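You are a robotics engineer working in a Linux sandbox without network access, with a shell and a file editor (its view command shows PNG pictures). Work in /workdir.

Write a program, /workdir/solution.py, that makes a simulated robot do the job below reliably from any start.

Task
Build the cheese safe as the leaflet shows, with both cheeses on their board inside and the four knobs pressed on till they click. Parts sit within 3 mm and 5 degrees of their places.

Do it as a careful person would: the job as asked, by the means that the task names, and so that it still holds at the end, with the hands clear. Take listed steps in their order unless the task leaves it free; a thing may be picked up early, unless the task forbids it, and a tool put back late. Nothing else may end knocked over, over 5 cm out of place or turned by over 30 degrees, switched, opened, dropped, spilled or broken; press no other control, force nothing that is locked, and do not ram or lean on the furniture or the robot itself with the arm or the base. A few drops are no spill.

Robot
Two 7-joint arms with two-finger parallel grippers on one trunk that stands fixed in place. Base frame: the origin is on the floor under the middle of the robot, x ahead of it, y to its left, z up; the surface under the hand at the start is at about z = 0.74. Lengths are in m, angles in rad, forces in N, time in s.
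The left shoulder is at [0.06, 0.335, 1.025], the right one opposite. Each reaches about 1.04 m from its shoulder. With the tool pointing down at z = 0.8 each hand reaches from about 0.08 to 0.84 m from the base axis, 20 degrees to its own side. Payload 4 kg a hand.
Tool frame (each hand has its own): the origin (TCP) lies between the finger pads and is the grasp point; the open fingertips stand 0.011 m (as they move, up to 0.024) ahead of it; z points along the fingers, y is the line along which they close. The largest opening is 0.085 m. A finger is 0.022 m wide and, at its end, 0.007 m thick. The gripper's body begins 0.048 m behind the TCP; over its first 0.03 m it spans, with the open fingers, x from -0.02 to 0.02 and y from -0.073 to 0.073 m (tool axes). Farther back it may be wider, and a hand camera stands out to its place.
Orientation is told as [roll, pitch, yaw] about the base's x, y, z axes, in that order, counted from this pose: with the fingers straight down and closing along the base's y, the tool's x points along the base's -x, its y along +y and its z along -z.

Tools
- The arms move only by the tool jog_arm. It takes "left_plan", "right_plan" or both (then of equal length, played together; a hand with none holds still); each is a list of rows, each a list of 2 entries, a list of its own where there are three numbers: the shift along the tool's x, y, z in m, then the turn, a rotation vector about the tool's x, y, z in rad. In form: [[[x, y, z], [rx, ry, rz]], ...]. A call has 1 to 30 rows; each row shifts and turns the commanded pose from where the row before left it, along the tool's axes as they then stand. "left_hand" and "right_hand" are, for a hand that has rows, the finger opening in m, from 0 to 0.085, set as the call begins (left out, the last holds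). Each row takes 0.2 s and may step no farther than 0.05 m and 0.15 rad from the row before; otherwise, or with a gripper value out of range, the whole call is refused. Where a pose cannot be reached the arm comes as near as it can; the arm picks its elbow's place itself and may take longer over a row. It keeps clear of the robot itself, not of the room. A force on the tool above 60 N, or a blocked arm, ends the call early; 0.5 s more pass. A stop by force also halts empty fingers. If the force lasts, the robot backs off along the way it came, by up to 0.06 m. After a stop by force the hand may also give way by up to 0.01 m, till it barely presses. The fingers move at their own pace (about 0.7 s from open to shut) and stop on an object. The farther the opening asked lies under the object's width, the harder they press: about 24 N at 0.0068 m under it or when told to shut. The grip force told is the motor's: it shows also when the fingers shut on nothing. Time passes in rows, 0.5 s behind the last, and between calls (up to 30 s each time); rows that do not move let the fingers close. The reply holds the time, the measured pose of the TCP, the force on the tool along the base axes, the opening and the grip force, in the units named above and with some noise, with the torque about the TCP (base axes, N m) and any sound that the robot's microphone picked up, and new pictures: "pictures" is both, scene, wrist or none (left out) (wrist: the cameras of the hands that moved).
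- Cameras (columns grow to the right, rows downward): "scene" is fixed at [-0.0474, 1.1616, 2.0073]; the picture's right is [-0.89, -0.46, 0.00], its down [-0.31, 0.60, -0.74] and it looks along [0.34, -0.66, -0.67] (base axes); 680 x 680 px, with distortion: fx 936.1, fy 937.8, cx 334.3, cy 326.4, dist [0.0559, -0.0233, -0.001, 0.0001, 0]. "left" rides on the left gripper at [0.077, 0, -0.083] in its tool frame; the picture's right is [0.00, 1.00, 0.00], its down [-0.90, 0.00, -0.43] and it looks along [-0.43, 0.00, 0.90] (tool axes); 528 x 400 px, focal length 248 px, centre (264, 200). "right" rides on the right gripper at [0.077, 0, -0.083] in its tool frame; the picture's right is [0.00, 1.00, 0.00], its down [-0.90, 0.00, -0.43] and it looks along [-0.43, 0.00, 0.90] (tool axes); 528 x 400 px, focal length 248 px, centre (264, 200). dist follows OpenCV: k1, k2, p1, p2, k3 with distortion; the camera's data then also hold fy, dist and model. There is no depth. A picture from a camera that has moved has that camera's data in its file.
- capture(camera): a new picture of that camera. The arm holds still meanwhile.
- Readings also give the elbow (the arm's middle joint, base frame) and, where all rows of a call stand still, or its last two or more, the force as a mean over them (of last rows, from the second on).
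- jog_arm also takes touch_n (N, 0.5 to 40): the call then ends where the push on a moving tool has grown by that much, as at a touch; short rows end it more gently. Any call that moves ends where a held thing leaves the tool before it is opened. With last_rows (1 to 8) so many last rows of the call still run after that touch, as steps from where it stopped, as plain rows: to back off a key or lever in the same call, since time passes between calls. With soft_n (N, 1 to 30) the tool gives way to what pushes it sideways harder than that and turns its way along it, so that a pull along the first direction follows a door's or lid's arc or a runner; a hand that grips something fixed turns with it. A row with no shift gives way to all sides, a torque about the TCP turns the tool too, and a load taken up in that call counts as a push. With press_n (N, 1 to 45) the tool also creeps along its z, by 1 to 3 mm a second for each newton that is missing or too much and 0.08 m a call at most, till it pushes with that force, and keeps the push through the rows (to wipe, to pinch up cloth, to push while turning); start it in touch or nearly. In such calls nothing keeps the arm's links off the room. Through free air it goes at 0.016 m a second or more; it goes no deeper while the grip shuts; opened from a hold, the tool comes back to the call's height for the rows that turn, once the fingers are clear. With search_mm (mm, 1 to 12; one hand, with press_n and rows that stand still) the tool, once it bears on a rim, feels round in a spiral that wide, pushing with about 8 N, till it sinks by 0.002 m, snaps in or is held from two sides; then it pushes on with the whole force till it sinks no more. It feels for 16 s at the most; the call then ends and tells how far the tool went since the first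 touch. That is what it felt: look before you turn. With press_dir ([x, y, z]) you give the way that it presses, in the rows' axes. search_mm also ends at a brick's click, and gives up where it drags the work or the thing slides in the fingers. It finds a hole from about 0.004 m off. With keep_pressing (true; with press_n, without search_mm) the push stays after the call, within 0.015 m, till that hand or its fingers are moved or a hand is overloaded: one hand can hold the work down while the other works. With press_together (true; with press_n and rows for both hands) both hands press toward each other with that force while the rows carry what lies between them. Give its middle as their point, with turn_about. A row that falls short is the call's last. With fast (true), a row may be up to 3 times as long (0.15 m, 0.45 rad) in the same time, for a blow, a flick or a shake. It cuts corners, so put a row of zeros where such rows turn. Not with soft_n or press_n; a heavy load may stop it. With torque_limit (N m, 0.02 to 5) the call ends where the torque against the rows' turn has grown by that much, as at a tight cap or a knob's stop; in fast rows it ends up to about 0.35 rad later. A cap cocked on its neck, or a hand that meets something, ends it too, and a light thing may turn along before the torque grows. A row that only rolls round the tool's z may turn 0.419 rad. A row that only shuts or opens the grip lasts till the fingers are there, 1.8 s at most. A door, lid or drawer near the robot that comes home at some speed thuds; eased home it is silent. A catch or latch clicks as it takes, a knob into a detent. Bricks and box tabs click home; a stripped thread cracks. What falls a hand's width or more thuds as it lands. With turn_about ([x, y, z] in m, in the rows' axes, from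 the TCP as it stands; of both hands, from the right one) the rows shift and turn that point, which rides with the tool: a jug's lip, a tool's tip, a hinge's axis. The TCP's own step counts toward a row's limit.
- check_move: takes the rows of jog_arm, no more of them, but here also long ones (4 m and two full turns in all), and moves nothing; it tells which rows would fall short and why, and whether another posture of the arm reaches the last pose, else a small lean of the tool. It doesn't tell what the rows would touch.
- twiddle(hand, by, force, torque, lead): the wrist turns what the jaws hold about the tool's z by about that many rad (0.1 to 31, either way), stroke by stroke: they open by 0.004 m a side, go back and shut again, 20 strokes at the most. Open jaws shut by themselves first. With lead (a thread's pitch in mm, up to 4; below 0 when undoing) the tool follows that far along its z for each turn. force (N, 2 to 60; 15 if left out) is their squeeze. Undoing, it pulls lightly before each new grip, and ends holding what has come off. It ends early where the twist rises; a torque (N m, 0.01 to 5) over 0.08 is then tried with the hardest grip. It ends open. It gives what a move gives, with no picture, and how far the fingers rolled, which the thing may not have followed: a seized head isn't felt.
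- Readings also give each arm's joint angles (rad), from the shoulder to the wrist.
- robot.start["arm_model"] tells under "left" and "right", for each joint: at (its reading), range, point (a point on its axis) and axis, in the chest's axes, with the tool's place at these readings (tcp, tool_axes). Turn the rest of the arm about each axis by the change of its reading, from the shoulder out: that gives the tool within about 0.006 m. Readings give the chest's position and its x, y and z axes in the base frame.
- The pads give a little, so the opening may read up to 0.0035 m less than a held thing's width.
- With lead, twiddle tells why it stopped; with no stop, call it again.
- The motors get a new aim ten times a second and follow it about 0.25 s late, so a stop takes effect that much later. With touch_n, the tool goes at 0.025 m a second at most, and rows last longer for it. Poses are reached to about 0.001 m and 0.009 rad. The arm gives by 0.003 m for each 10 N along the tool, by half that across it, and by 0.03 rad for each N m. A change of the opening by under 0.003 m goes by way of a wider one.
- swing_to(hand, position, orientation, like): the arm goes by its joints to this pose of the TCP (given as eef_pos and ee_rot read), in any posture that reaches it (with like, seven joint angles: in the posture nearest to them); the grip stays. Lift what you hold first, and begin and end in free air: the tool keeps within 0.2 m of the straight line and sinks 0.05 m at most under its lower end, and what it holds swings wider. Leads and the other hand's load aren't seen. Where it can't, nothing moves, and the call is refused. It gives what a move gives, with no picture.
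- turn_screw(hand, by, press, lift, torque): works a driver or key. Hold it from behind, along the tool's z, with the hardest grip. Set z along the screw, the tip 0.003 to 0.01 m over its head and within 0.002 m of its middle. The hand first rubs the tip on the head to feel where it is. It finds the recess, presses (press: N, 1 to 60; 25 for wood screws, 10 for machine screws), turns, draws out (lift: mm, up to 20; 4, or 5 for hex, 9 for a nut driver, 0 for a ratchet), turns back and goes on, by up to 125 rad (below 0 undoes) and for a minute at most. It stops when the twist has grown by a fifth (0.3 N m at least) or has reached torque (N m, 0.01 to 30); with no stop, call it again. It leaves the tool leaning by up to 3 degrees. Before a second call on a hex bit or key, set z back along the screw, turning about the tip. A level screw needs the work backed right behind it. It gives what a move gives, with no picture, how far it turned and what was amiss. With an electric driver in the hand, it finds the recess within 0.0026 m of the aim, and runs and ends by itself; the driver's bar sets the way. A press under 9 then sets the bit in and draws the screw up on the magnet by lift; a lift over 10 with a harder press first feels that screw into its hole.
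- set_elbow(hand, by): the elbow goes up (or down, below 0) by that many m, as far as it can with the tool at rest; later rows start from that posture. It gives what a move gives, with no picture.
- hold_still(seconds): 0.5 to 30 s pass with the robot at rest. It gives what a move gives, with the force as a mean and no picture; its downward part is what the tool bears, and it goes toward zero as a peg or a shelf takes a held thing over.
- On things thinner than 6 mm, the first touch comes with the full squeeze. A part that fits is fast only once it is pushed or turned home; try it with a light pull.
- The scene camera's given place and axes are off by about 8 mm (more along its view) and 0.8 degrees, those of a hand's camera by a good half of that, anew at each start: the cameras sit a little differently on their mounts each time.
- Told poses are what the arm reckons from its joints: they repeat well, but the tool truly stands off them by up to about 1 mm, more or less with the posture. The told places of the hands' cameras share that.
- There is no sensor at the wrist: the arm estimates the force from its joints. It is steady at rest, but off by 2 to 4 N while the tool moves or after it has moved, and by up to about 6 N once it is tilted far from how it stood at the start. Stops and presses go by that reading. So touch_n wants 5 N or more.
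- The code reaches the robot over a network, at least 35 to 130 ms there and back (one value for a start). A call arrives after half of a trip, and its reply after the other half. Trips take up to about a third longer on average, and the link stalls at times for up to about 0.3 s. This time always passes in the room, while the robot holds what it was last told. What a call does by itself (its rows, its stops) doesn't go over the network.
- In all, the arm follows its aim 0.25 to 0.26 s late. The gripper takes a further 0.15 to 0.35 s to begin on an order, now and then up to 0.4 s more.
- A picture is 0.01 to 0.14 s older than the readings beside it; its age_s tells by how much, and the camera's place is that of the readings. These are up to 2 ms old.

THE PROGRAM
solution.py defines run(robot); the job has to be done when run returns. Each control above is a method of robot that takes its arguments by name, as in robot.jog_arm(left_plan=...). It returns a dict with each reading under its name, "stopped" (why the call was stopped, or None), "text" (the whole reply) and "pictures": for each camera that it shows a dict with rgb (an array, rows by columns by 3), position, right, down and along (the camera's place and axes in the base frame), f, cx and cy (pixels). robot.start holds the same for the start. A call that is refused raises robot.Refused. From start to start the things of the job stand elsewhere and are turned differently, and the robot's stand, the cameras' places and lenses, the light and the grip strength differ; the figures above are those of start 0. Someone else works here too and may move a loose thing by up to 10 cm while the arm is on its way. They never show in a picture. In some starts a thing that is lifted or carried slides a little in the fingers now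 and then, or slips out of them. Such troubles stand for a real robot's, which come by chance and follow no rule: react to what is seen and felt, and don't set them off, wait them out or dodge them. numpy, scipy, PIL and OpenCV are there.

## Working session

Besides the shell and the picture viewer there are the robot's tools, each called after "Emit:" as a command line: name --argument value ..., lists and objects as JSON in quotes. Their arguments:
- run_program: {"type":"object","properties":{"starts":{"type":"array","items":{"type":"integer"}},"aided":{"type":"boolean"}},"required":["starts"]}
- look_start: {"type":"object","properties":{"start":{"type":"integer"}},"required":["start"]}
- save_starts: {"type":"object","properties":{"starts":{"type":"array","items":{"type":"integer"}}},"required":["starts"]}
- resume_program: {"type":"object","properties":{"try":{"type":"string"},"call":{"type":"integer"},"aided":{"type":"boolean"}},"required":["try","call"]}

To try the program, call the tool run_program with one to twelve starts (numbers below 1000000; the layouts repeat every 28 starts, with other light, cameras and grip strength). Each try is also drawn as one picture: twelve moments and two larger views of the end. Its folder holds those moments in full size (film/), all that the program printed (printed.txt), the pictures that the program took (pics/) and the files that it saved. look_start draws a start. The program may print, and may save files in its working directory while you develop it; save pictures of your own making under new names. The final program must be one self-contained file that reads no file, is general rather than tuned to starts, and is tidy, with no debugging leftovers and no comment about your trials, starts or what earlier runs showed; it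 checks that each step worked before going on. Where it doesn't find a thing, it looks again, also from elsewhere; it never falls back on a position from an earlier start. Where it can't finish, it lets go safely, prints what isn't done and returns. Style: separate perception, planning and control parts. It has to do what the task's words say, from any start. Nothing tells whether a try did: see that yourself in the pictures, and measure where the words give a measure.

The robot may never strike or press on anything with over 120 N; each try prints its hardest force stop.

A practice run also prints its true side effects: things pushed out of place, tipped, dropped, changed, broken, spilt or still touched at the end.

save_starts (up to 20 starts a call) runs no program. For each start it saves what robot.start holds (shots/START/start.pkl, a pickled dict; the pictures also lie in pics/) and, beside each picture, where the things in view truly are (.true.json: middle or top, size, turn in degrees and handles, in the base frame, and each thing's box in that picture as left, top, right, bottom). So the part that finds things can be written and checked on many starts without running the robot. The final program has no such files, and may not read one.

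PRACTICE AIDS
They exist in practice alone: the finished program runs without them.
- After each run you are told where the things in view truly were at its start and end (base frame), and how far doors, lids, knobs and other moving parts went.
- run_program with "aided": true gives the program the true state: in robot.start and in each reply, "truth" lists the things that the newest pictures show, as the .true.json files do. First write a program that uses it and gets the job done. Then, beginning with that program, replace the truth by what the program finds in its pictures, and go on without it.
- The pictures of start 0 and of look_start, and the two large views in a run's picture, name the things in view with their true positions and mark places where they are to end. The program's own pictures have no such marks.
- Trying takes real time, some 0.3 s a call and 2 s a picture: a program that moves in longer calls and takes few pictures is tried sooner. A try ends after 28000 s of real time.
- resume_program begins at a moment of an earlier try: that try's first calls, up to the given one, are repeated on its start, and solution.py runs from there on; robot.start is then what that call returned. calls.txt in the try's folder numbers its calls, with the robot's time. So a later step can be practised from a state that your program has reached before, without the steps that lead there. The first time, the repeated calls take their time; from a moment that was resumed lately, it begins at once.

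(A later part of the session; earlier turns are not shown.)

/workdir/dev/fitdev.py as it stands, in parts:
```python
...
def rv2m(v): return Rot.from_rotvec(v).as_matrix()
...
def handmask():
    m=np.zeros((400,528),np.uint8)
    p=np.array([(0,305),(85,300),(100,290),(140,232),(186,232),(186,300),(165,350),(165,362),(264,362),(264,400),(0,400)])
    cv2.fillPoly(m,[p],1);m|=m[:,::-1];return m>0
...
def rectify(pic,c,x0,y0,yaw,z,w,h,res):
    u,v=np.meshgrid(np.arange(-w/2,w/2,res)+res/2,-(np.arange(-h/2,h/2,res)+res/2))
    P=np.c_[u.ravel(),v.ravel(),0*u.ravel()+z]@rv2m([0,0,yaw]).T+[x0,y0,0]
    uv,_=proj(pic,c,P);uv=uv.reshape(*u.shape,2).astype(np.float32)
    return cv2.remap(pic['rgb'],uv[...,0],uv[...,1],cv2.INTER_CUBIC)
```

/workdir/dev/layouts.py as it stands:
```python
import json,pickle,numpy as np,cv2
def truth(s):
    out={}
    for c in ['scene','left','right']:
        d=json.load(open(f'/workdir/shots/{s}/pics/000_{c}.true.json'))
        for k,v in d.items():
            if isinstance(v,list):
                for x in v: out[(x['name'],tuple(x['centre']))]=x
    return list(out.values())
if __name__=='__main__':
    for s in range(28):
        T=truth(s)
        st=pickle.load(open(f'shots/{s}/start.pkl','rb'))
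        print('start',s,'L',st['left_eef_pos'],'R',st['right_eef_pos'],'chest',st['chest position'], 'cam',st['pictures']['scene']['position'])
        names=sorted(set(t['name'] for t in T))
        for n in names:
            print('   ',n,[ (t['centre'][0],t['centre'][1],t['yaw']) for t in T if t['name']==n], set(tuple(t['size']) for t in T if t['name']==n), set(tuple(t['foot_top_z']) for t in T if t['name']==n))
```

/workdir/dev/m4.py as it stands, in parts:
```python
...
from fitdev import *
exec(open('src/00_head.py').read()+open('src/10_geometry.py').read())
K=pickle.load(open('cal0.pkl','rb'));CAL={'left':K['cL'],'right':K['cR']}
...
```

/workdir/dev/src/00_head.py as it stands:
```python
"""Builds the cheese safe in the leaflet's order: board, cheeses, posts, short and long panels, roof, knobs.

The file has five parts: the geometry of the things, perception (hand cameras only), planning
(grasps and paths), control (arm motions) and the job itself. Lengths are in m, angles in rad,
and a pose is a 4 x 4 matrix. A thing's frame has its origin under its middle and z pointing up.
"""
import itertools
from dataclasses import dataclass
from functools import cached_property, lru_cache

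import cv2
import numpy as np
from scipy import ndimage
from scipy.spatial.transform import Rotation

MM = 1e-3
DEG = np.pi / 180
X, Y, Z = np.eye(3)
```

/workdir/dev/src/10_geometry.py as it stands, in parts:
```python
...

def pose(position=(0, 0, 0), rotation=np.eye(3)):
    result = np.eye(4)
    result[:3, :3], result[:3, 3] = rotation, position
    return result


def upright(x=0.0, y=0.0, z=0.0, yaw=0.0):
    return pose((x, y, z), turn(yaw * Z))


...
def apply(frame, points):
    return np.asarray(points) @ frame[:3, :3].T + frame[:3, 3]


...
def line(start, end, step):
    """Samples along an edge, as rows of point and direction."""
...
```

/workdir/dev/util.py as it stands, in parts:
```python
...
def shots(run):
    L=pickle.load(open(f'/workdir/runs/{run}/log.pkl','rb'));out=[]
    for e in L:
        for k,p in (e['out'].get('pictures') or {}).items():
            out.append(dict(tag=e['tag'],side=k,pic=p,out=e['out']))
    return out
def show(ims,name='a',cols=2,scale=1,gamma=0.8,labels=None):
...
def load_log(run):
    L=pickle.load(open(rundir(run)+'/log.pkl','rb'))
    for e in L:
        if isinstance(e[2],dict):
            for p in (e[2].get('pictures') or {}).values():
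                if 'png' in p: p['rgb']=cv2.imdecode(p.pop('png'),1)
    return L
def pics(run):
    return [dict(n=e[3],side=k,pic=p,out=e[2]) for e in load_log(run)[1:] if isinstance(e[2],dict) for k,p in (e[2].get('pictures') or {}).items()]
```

```bash
cd /workdir/dev
cat > colours.py <<'E'
from util import *
from layouts import truth
exec(open('src/00_head.py').read()+open('src/10_geometry.py').read())
RUNS=['010_start35','010_start47','010_start52']+[f'011_start{n}' for n in (29,33,39,43,45,48,51,54)]
def prj(p,P):
    R=np.array([p['right'],p['down'],p['along']]).T;Xc=(P-p['position'])@R
    return Xc[:,:2]/Xc[:,2:]*p['f']+[263.5,199.5]
from fitdev import handmask
HM=cv2.dilate(handmask().astype(np.uint8),np.ones((15,15)))>0
def table_colour(rgb):
    c=rgb[::4,::4].reshape(-1,3).astype(float)+4
    y=(c[:,2]<0.62*c[:,1])&(c[:,0]<1.32*c[:,1])&(c[:,0]>0.95*c[:,1])&(c[:,1]>50)
    return np.median(c[y],axis=0),y.mean()
if __name__=='__main__':
  D={};TC=[]
  rng=np.random.default_rng(0)
  for r in RUNS:
    T=truth(int(r.split('start')[1])%28)
    for s in pics(r):
        p=s['pic'];tc,fr=table_colour(p['rgb']);TC.append(np.r_[tc,fr])
        im=cv2.GaussianBlur(p['rgb'].astype(np.float32),(0,0),0.8)+4
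        def add(k,P):
            uv=prj(p,P).round().astype(int);ok=(uv[:,0]>0)&(uv[:,0]<527)&(uv[:,1]>0)&(uv[:,1]<399);uv=uv[ok];uv=uv[~HM[uv[:,1],uv[:,0]]]
            D.setdefault(k,[]).append(np.log(im[uv[:,1],uv[:,0]]/tc))
        u=lambda n,a,b,z:np.c_[rng.uniform(-a,a,n),rng.uniform(-b,b,n),np.full(n,z) if np.isscalar(z) else rng.uniform(*z,n)]
        for t in T:
            F=upright(*t['centre'][:2],.74,t['yaw']*DEG);n=t['name']
            if 'base' in n: add('base',apply(F,u(30,.09,.07,.029)))
            if 'roof' in n: add('roof',apply(F,u(15,.025,.04,.009)+[.065,0,0]))
            if 'board' in n: add('board',apply(F,u(30,.055,.028,.008)))
            if 'goat' in n: add('cheese',apply(F,u(12,.009,.009,(.01,.025))))
            if 'knob' in n: add('knob',apply(F,u(5,.003,.003,(.012,.02))))
            if 'post' in n: add('post',apply(F,u(8,.005,.005,(.04,.1))))
            if 'long' in n: add('rack',apply(F,u(8,.07,.001,.024)+[0,-.1,0])) 
        c=np.c_[rng.uniform(.5,.8,30),rng.uniform(.44,.5,30),np.full(30,.74)];add('table',c)
        c=np.c_[rng.uniform(.5,.8,30),rng.uniform(-.76,-.7,30),np.full(30,.74)];add('table',c)
        add('floor',np.c_[rng.uniform(.2,.3,20),rng.uniform(-.5,.5,20),np.full(20,.74)])
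  TC=np.array(TC);print(np.percentile(np.c_[TC[:,0]/TC[:,1],TC[:,2]/TC[:,1],TC[:,1],TC[:,3]],[0,10,50,90,100],axis=0).round(2))
  img=np.full((700,1400,3),255,np.uint8)
  col=dict(base=(0,0,200),roof=(0,180,0),board=(0,140,255),cheese=(200,200,0),knob=(200,0,200),post=(0,90,0),rack=(120,120,120),table=(0,220,220),floor=(255,0,0))
  for i,(k,v) in enumerate(D.items()):
    v=np.vstack(v);f=np.c_[v[:,0]-v[:,1],v[:,2]-v[:,1],v.mean(1)]
    print(k,len(v),np.percentile(f,[5,50,95],axis=0).T.round(2).tolist())
    for a,b,c in f[::2]:
        cv2.circle(img,(int(300+a*400),int(600-b*400)),1,col[k],-1);cv2.circle(img,(int(1000+a*400),int(200-c*200)),1,col[k],-1)
    cv2.putText(img,k,(10,20+20*i),0,.6,col[k],2)
  cv2.imwrite('a.png',img)
E
python3 colours.py
```

```text
[[1.100e+00 4.600e-01 1.260e+02 2.000e-01]
 [1.120e+00 4.800e-01 1.444e+02 3.200e-01]
 [1.180e+00 5.000e-01 1.610e+02 4.100e-01]
 [1.220e+00 5.300e-01 1.792e+02 4.900e-01]
 [1.240e+00 5.800e-01 2.030e+02 5.500e-01]]
base 1663 [[0.04, 0.25, 0.36], [0.1, 0.29, 0.55], [-1.29, -0.79, -0.22]]
post 1307 [[-0.32, -0.2, -0.03], [-0.41, 0.07, 0.44], [-2.52, -0.92, 0.02]]
rack 612 [[-0.01, 0.06, 0.15], [-0.04, 0.19, 0.33], [-0.99, -0.4, 0.1]]
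board 1312 [[-0.02, 0.06, 0.22], [0.01, 0.23, 0.36], [-0.68, 0.06, 0.26]]
cheese 679 [[-0.14, -0.11, -0.08], [0.48, 0.55, 0.59], [0.11, 0.36, 0.45]]
roof 920 [[-0.32, -0.29, -0.24], [0.34, 0.38, 0.44], [-0.17, -0.01, 0.11]]
knob 572 [[0.05, 0.26, 0.46], [-0.33, 0.21, 0.49], [-1.82, -0.94, -0.27]]
table 969 [[-0.06, -0.01, 0.18], [-0.06, 0.04, 0.36], [-0.91, 0.06, 0.24]]
floor 285 [[-0.01, 0.16, 0.25], [0.22, 0.29, 0.52], [-2.77, -0.15, 0.05]]
```

View /workdir/dev/a.png

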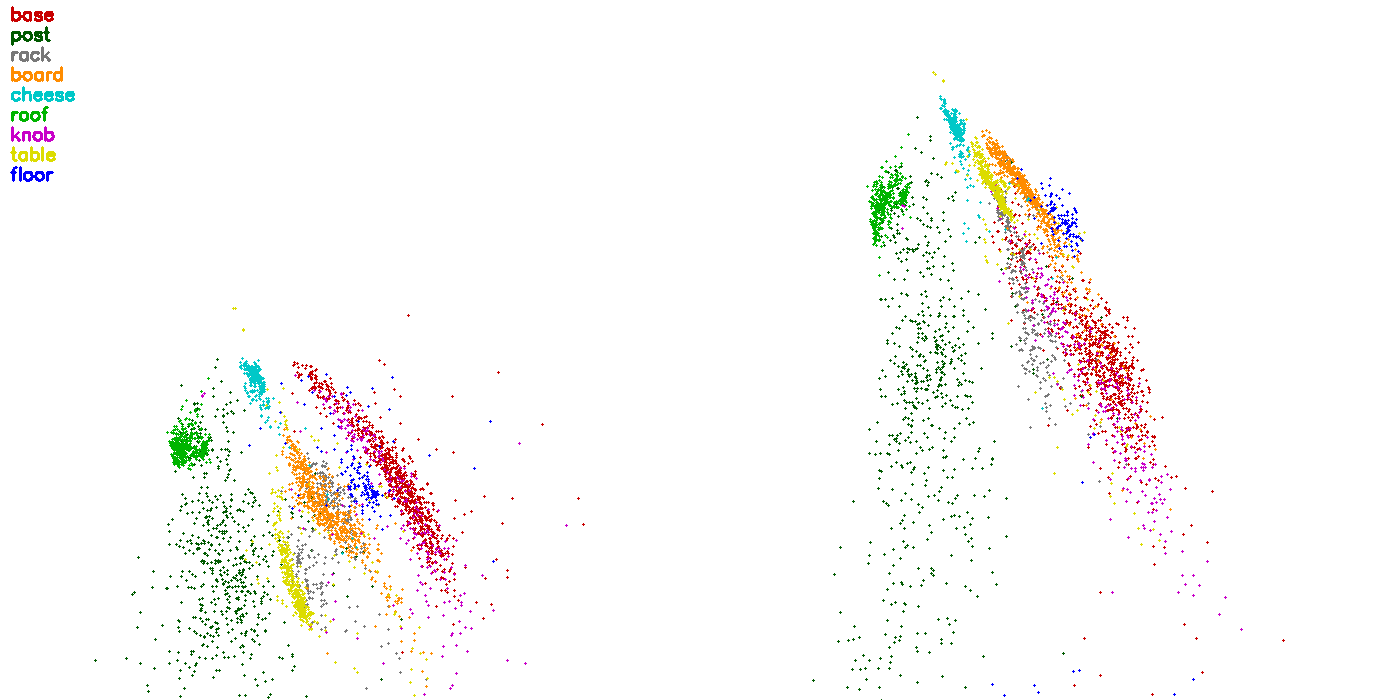

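```bash
cd /workdir/dev; cat > c2.py <<'E'
from colours import *
def classes(rgb,tc):
    im=cv2.GaussianBlur(rgb.astype(np.float32),(0,0),0.7)*(np.array([1,.85,.42])/tc).astype(np.float32)
    h,s,v=cv2.split(cv2.cvtColor(im,cv2.COLOR_RGB2HSV));h=np.where(h>300,h-360,h)
    out=np.zeros(h.shape,int)
    out[(h>=40)&(h<57)&(s>.25)&(v>.3)]=1
    out[(h>=24)&(h<40)&(s>.2)&(v>.2)]=2
    out[(h>=24)&(h<40)&(s>.2)&(v>.72)]=3
    out[(h<24)&(s>.1)&(v<.85)&(v>.08)]=4
    out[(h>=57)&(h<180)&(s>.1)&(v>.06)]=5
    out[(s<.2)&(v>.6)&((h<70)|(s<.08))]=6
    return out
PAL=np.array([(0,0,0),(230,220,60),(120,120,120),(255,150,40),(170,20,20),(20,170,20),(255,255,255)],np.uint8)
ims=[]
for r,idx in (('011_start29',(0,3,5)),('011_start39',(2,6,7)),('011_start51',(1,4,6))):
    S=pics(r)
    for i in idx:
        tc=table_colour(S[i//4*4]['pic']['rgb'])[0]-4
        ims+=[S[i]['pic']['rgb'],PAL[classes(S[i]['pic']['rgb'],tc)]]
show(ims,cols=6,gamma=1,scale=0.62)
E
python3 c2.py
```

```text
(no output)
```

View /workdir/dev/a.png

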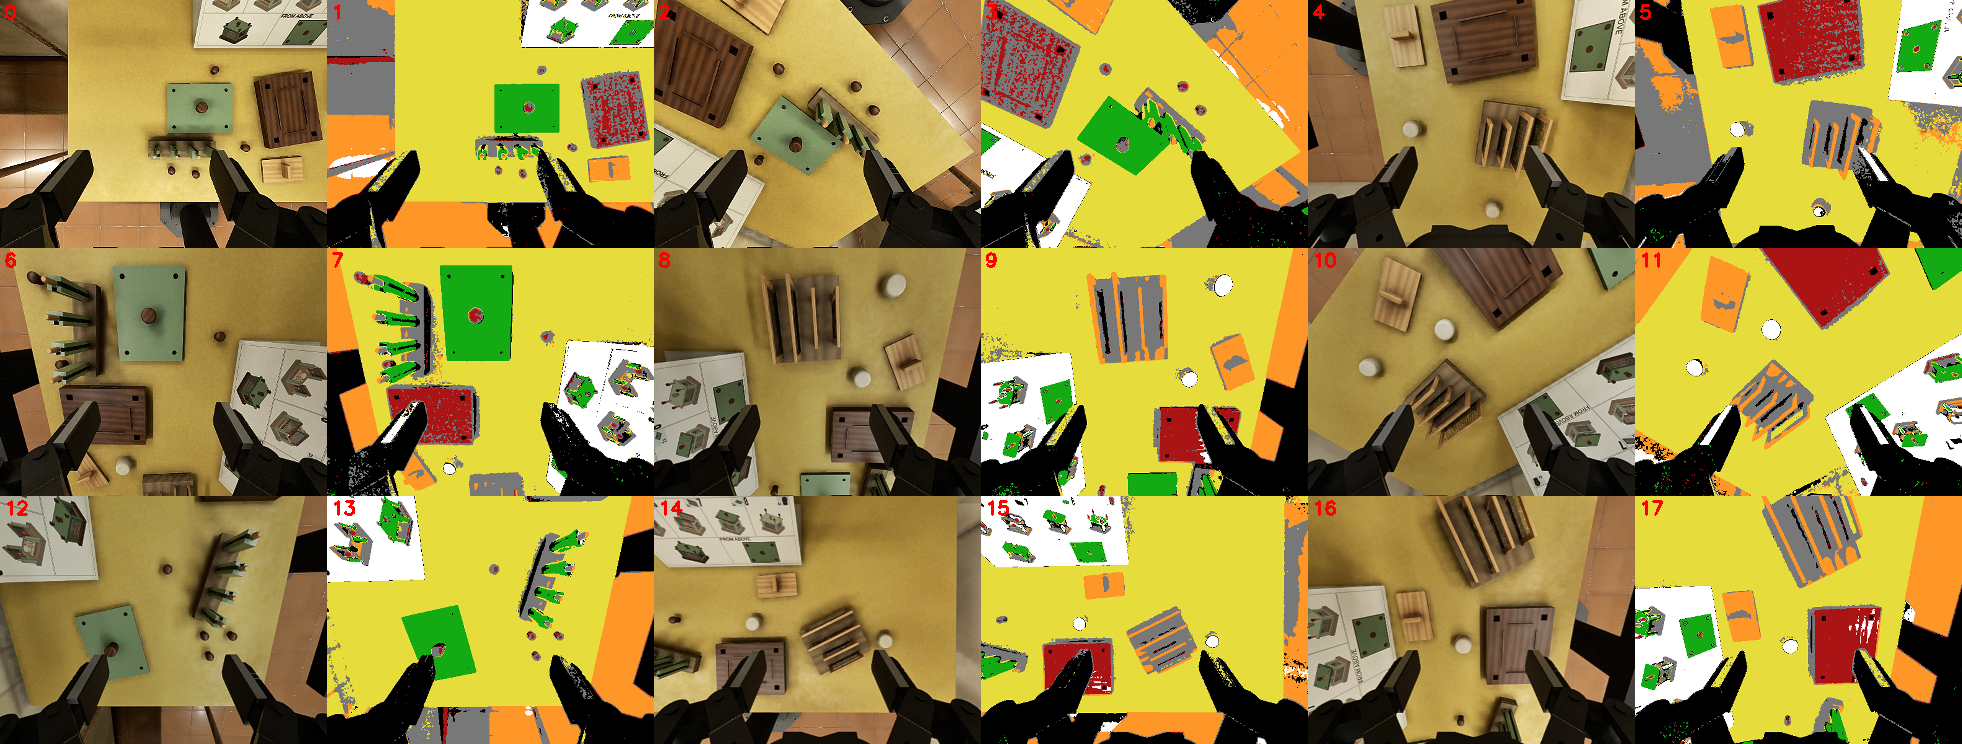

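```bash
cd /workdir/dev; cat > m5.py <<'E'
import pickle
from fitdev import *
st=pickle.load(open('../shots/0/start.pkl','rb'));p=st['pictures']['scene']
R=np.array([p['right'],p['down'],p['along']]).T
uv=np.array([(82,221),(222,125),(287,249),(152,351)],float)
def res(x):
    W,H,l=x[3:];c,s=np.cos(l),np.sin(l)
    P=np.array([(H*c,W/2,H*s),(H*c,-W/2,H*s),(0,-W/2,0),(0,W/2,0)])@rv2m([0,0,x[2]]).T+[x[0],x[1],.74]
    Xc=(P-p['position'])@R;return (Xc[:,:2]/Xc[:,2:]*p['f']+[p['cx'],p['cy']]-uv).ravel()
r=least_squares(res,[.85,0,0,.38,.28,1.]);print(r.x,np.degrees(r.x[5]),r.fun.round(1))
K=pickle.load(open('cal0.pkl','rb'));CAL={'left':K['cL'],'right':K['cR']}
S5=shots('005_start0');S7=shots('007_start0')
ims=[]
def rect(s,x,y,a,z,w,h):
    im=rectify(s['pic'],CAL[s['side']],x,y,np.radians(a),z,w,h,.0005)
    for i in range(-10,11):
        u=int(w/.001+i*20);v=int(h/.001+i*20)
        cv2.line(im,(u,0),(u,8 if i%5 else 16),(0,0,255));cv2.line(im,(0,v),(8 if i%5 else 16,v),(0,0,255))
    return im
for s in (S7[20],S7[25],S5[19],S5[21]): ims.append(rect(s,.6215,-.3825,-95,.764,.22,.22))
for s in (S7[12],S7[1],S5[33],S5[34]): ims.append(rect(s,.4885,.095,-94,.764,.22,.22))
ims+=[S7[26]['pic']['rgb'],S7[23]['pic']['rgb'],S7[25]['pic']['rgb']]
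show(ims,cols=4,gamma=0.7,scale=0.92)
E
python3 m5.py
```

```text
[ 0.8381113  -0.05621569 -0.14949014  0.409791    0.29342108  1.04912813] 60.11061419911724 [-2.8 -1.3  2.9  1.7 -2.9 -1.1  2.9  0.7]
```

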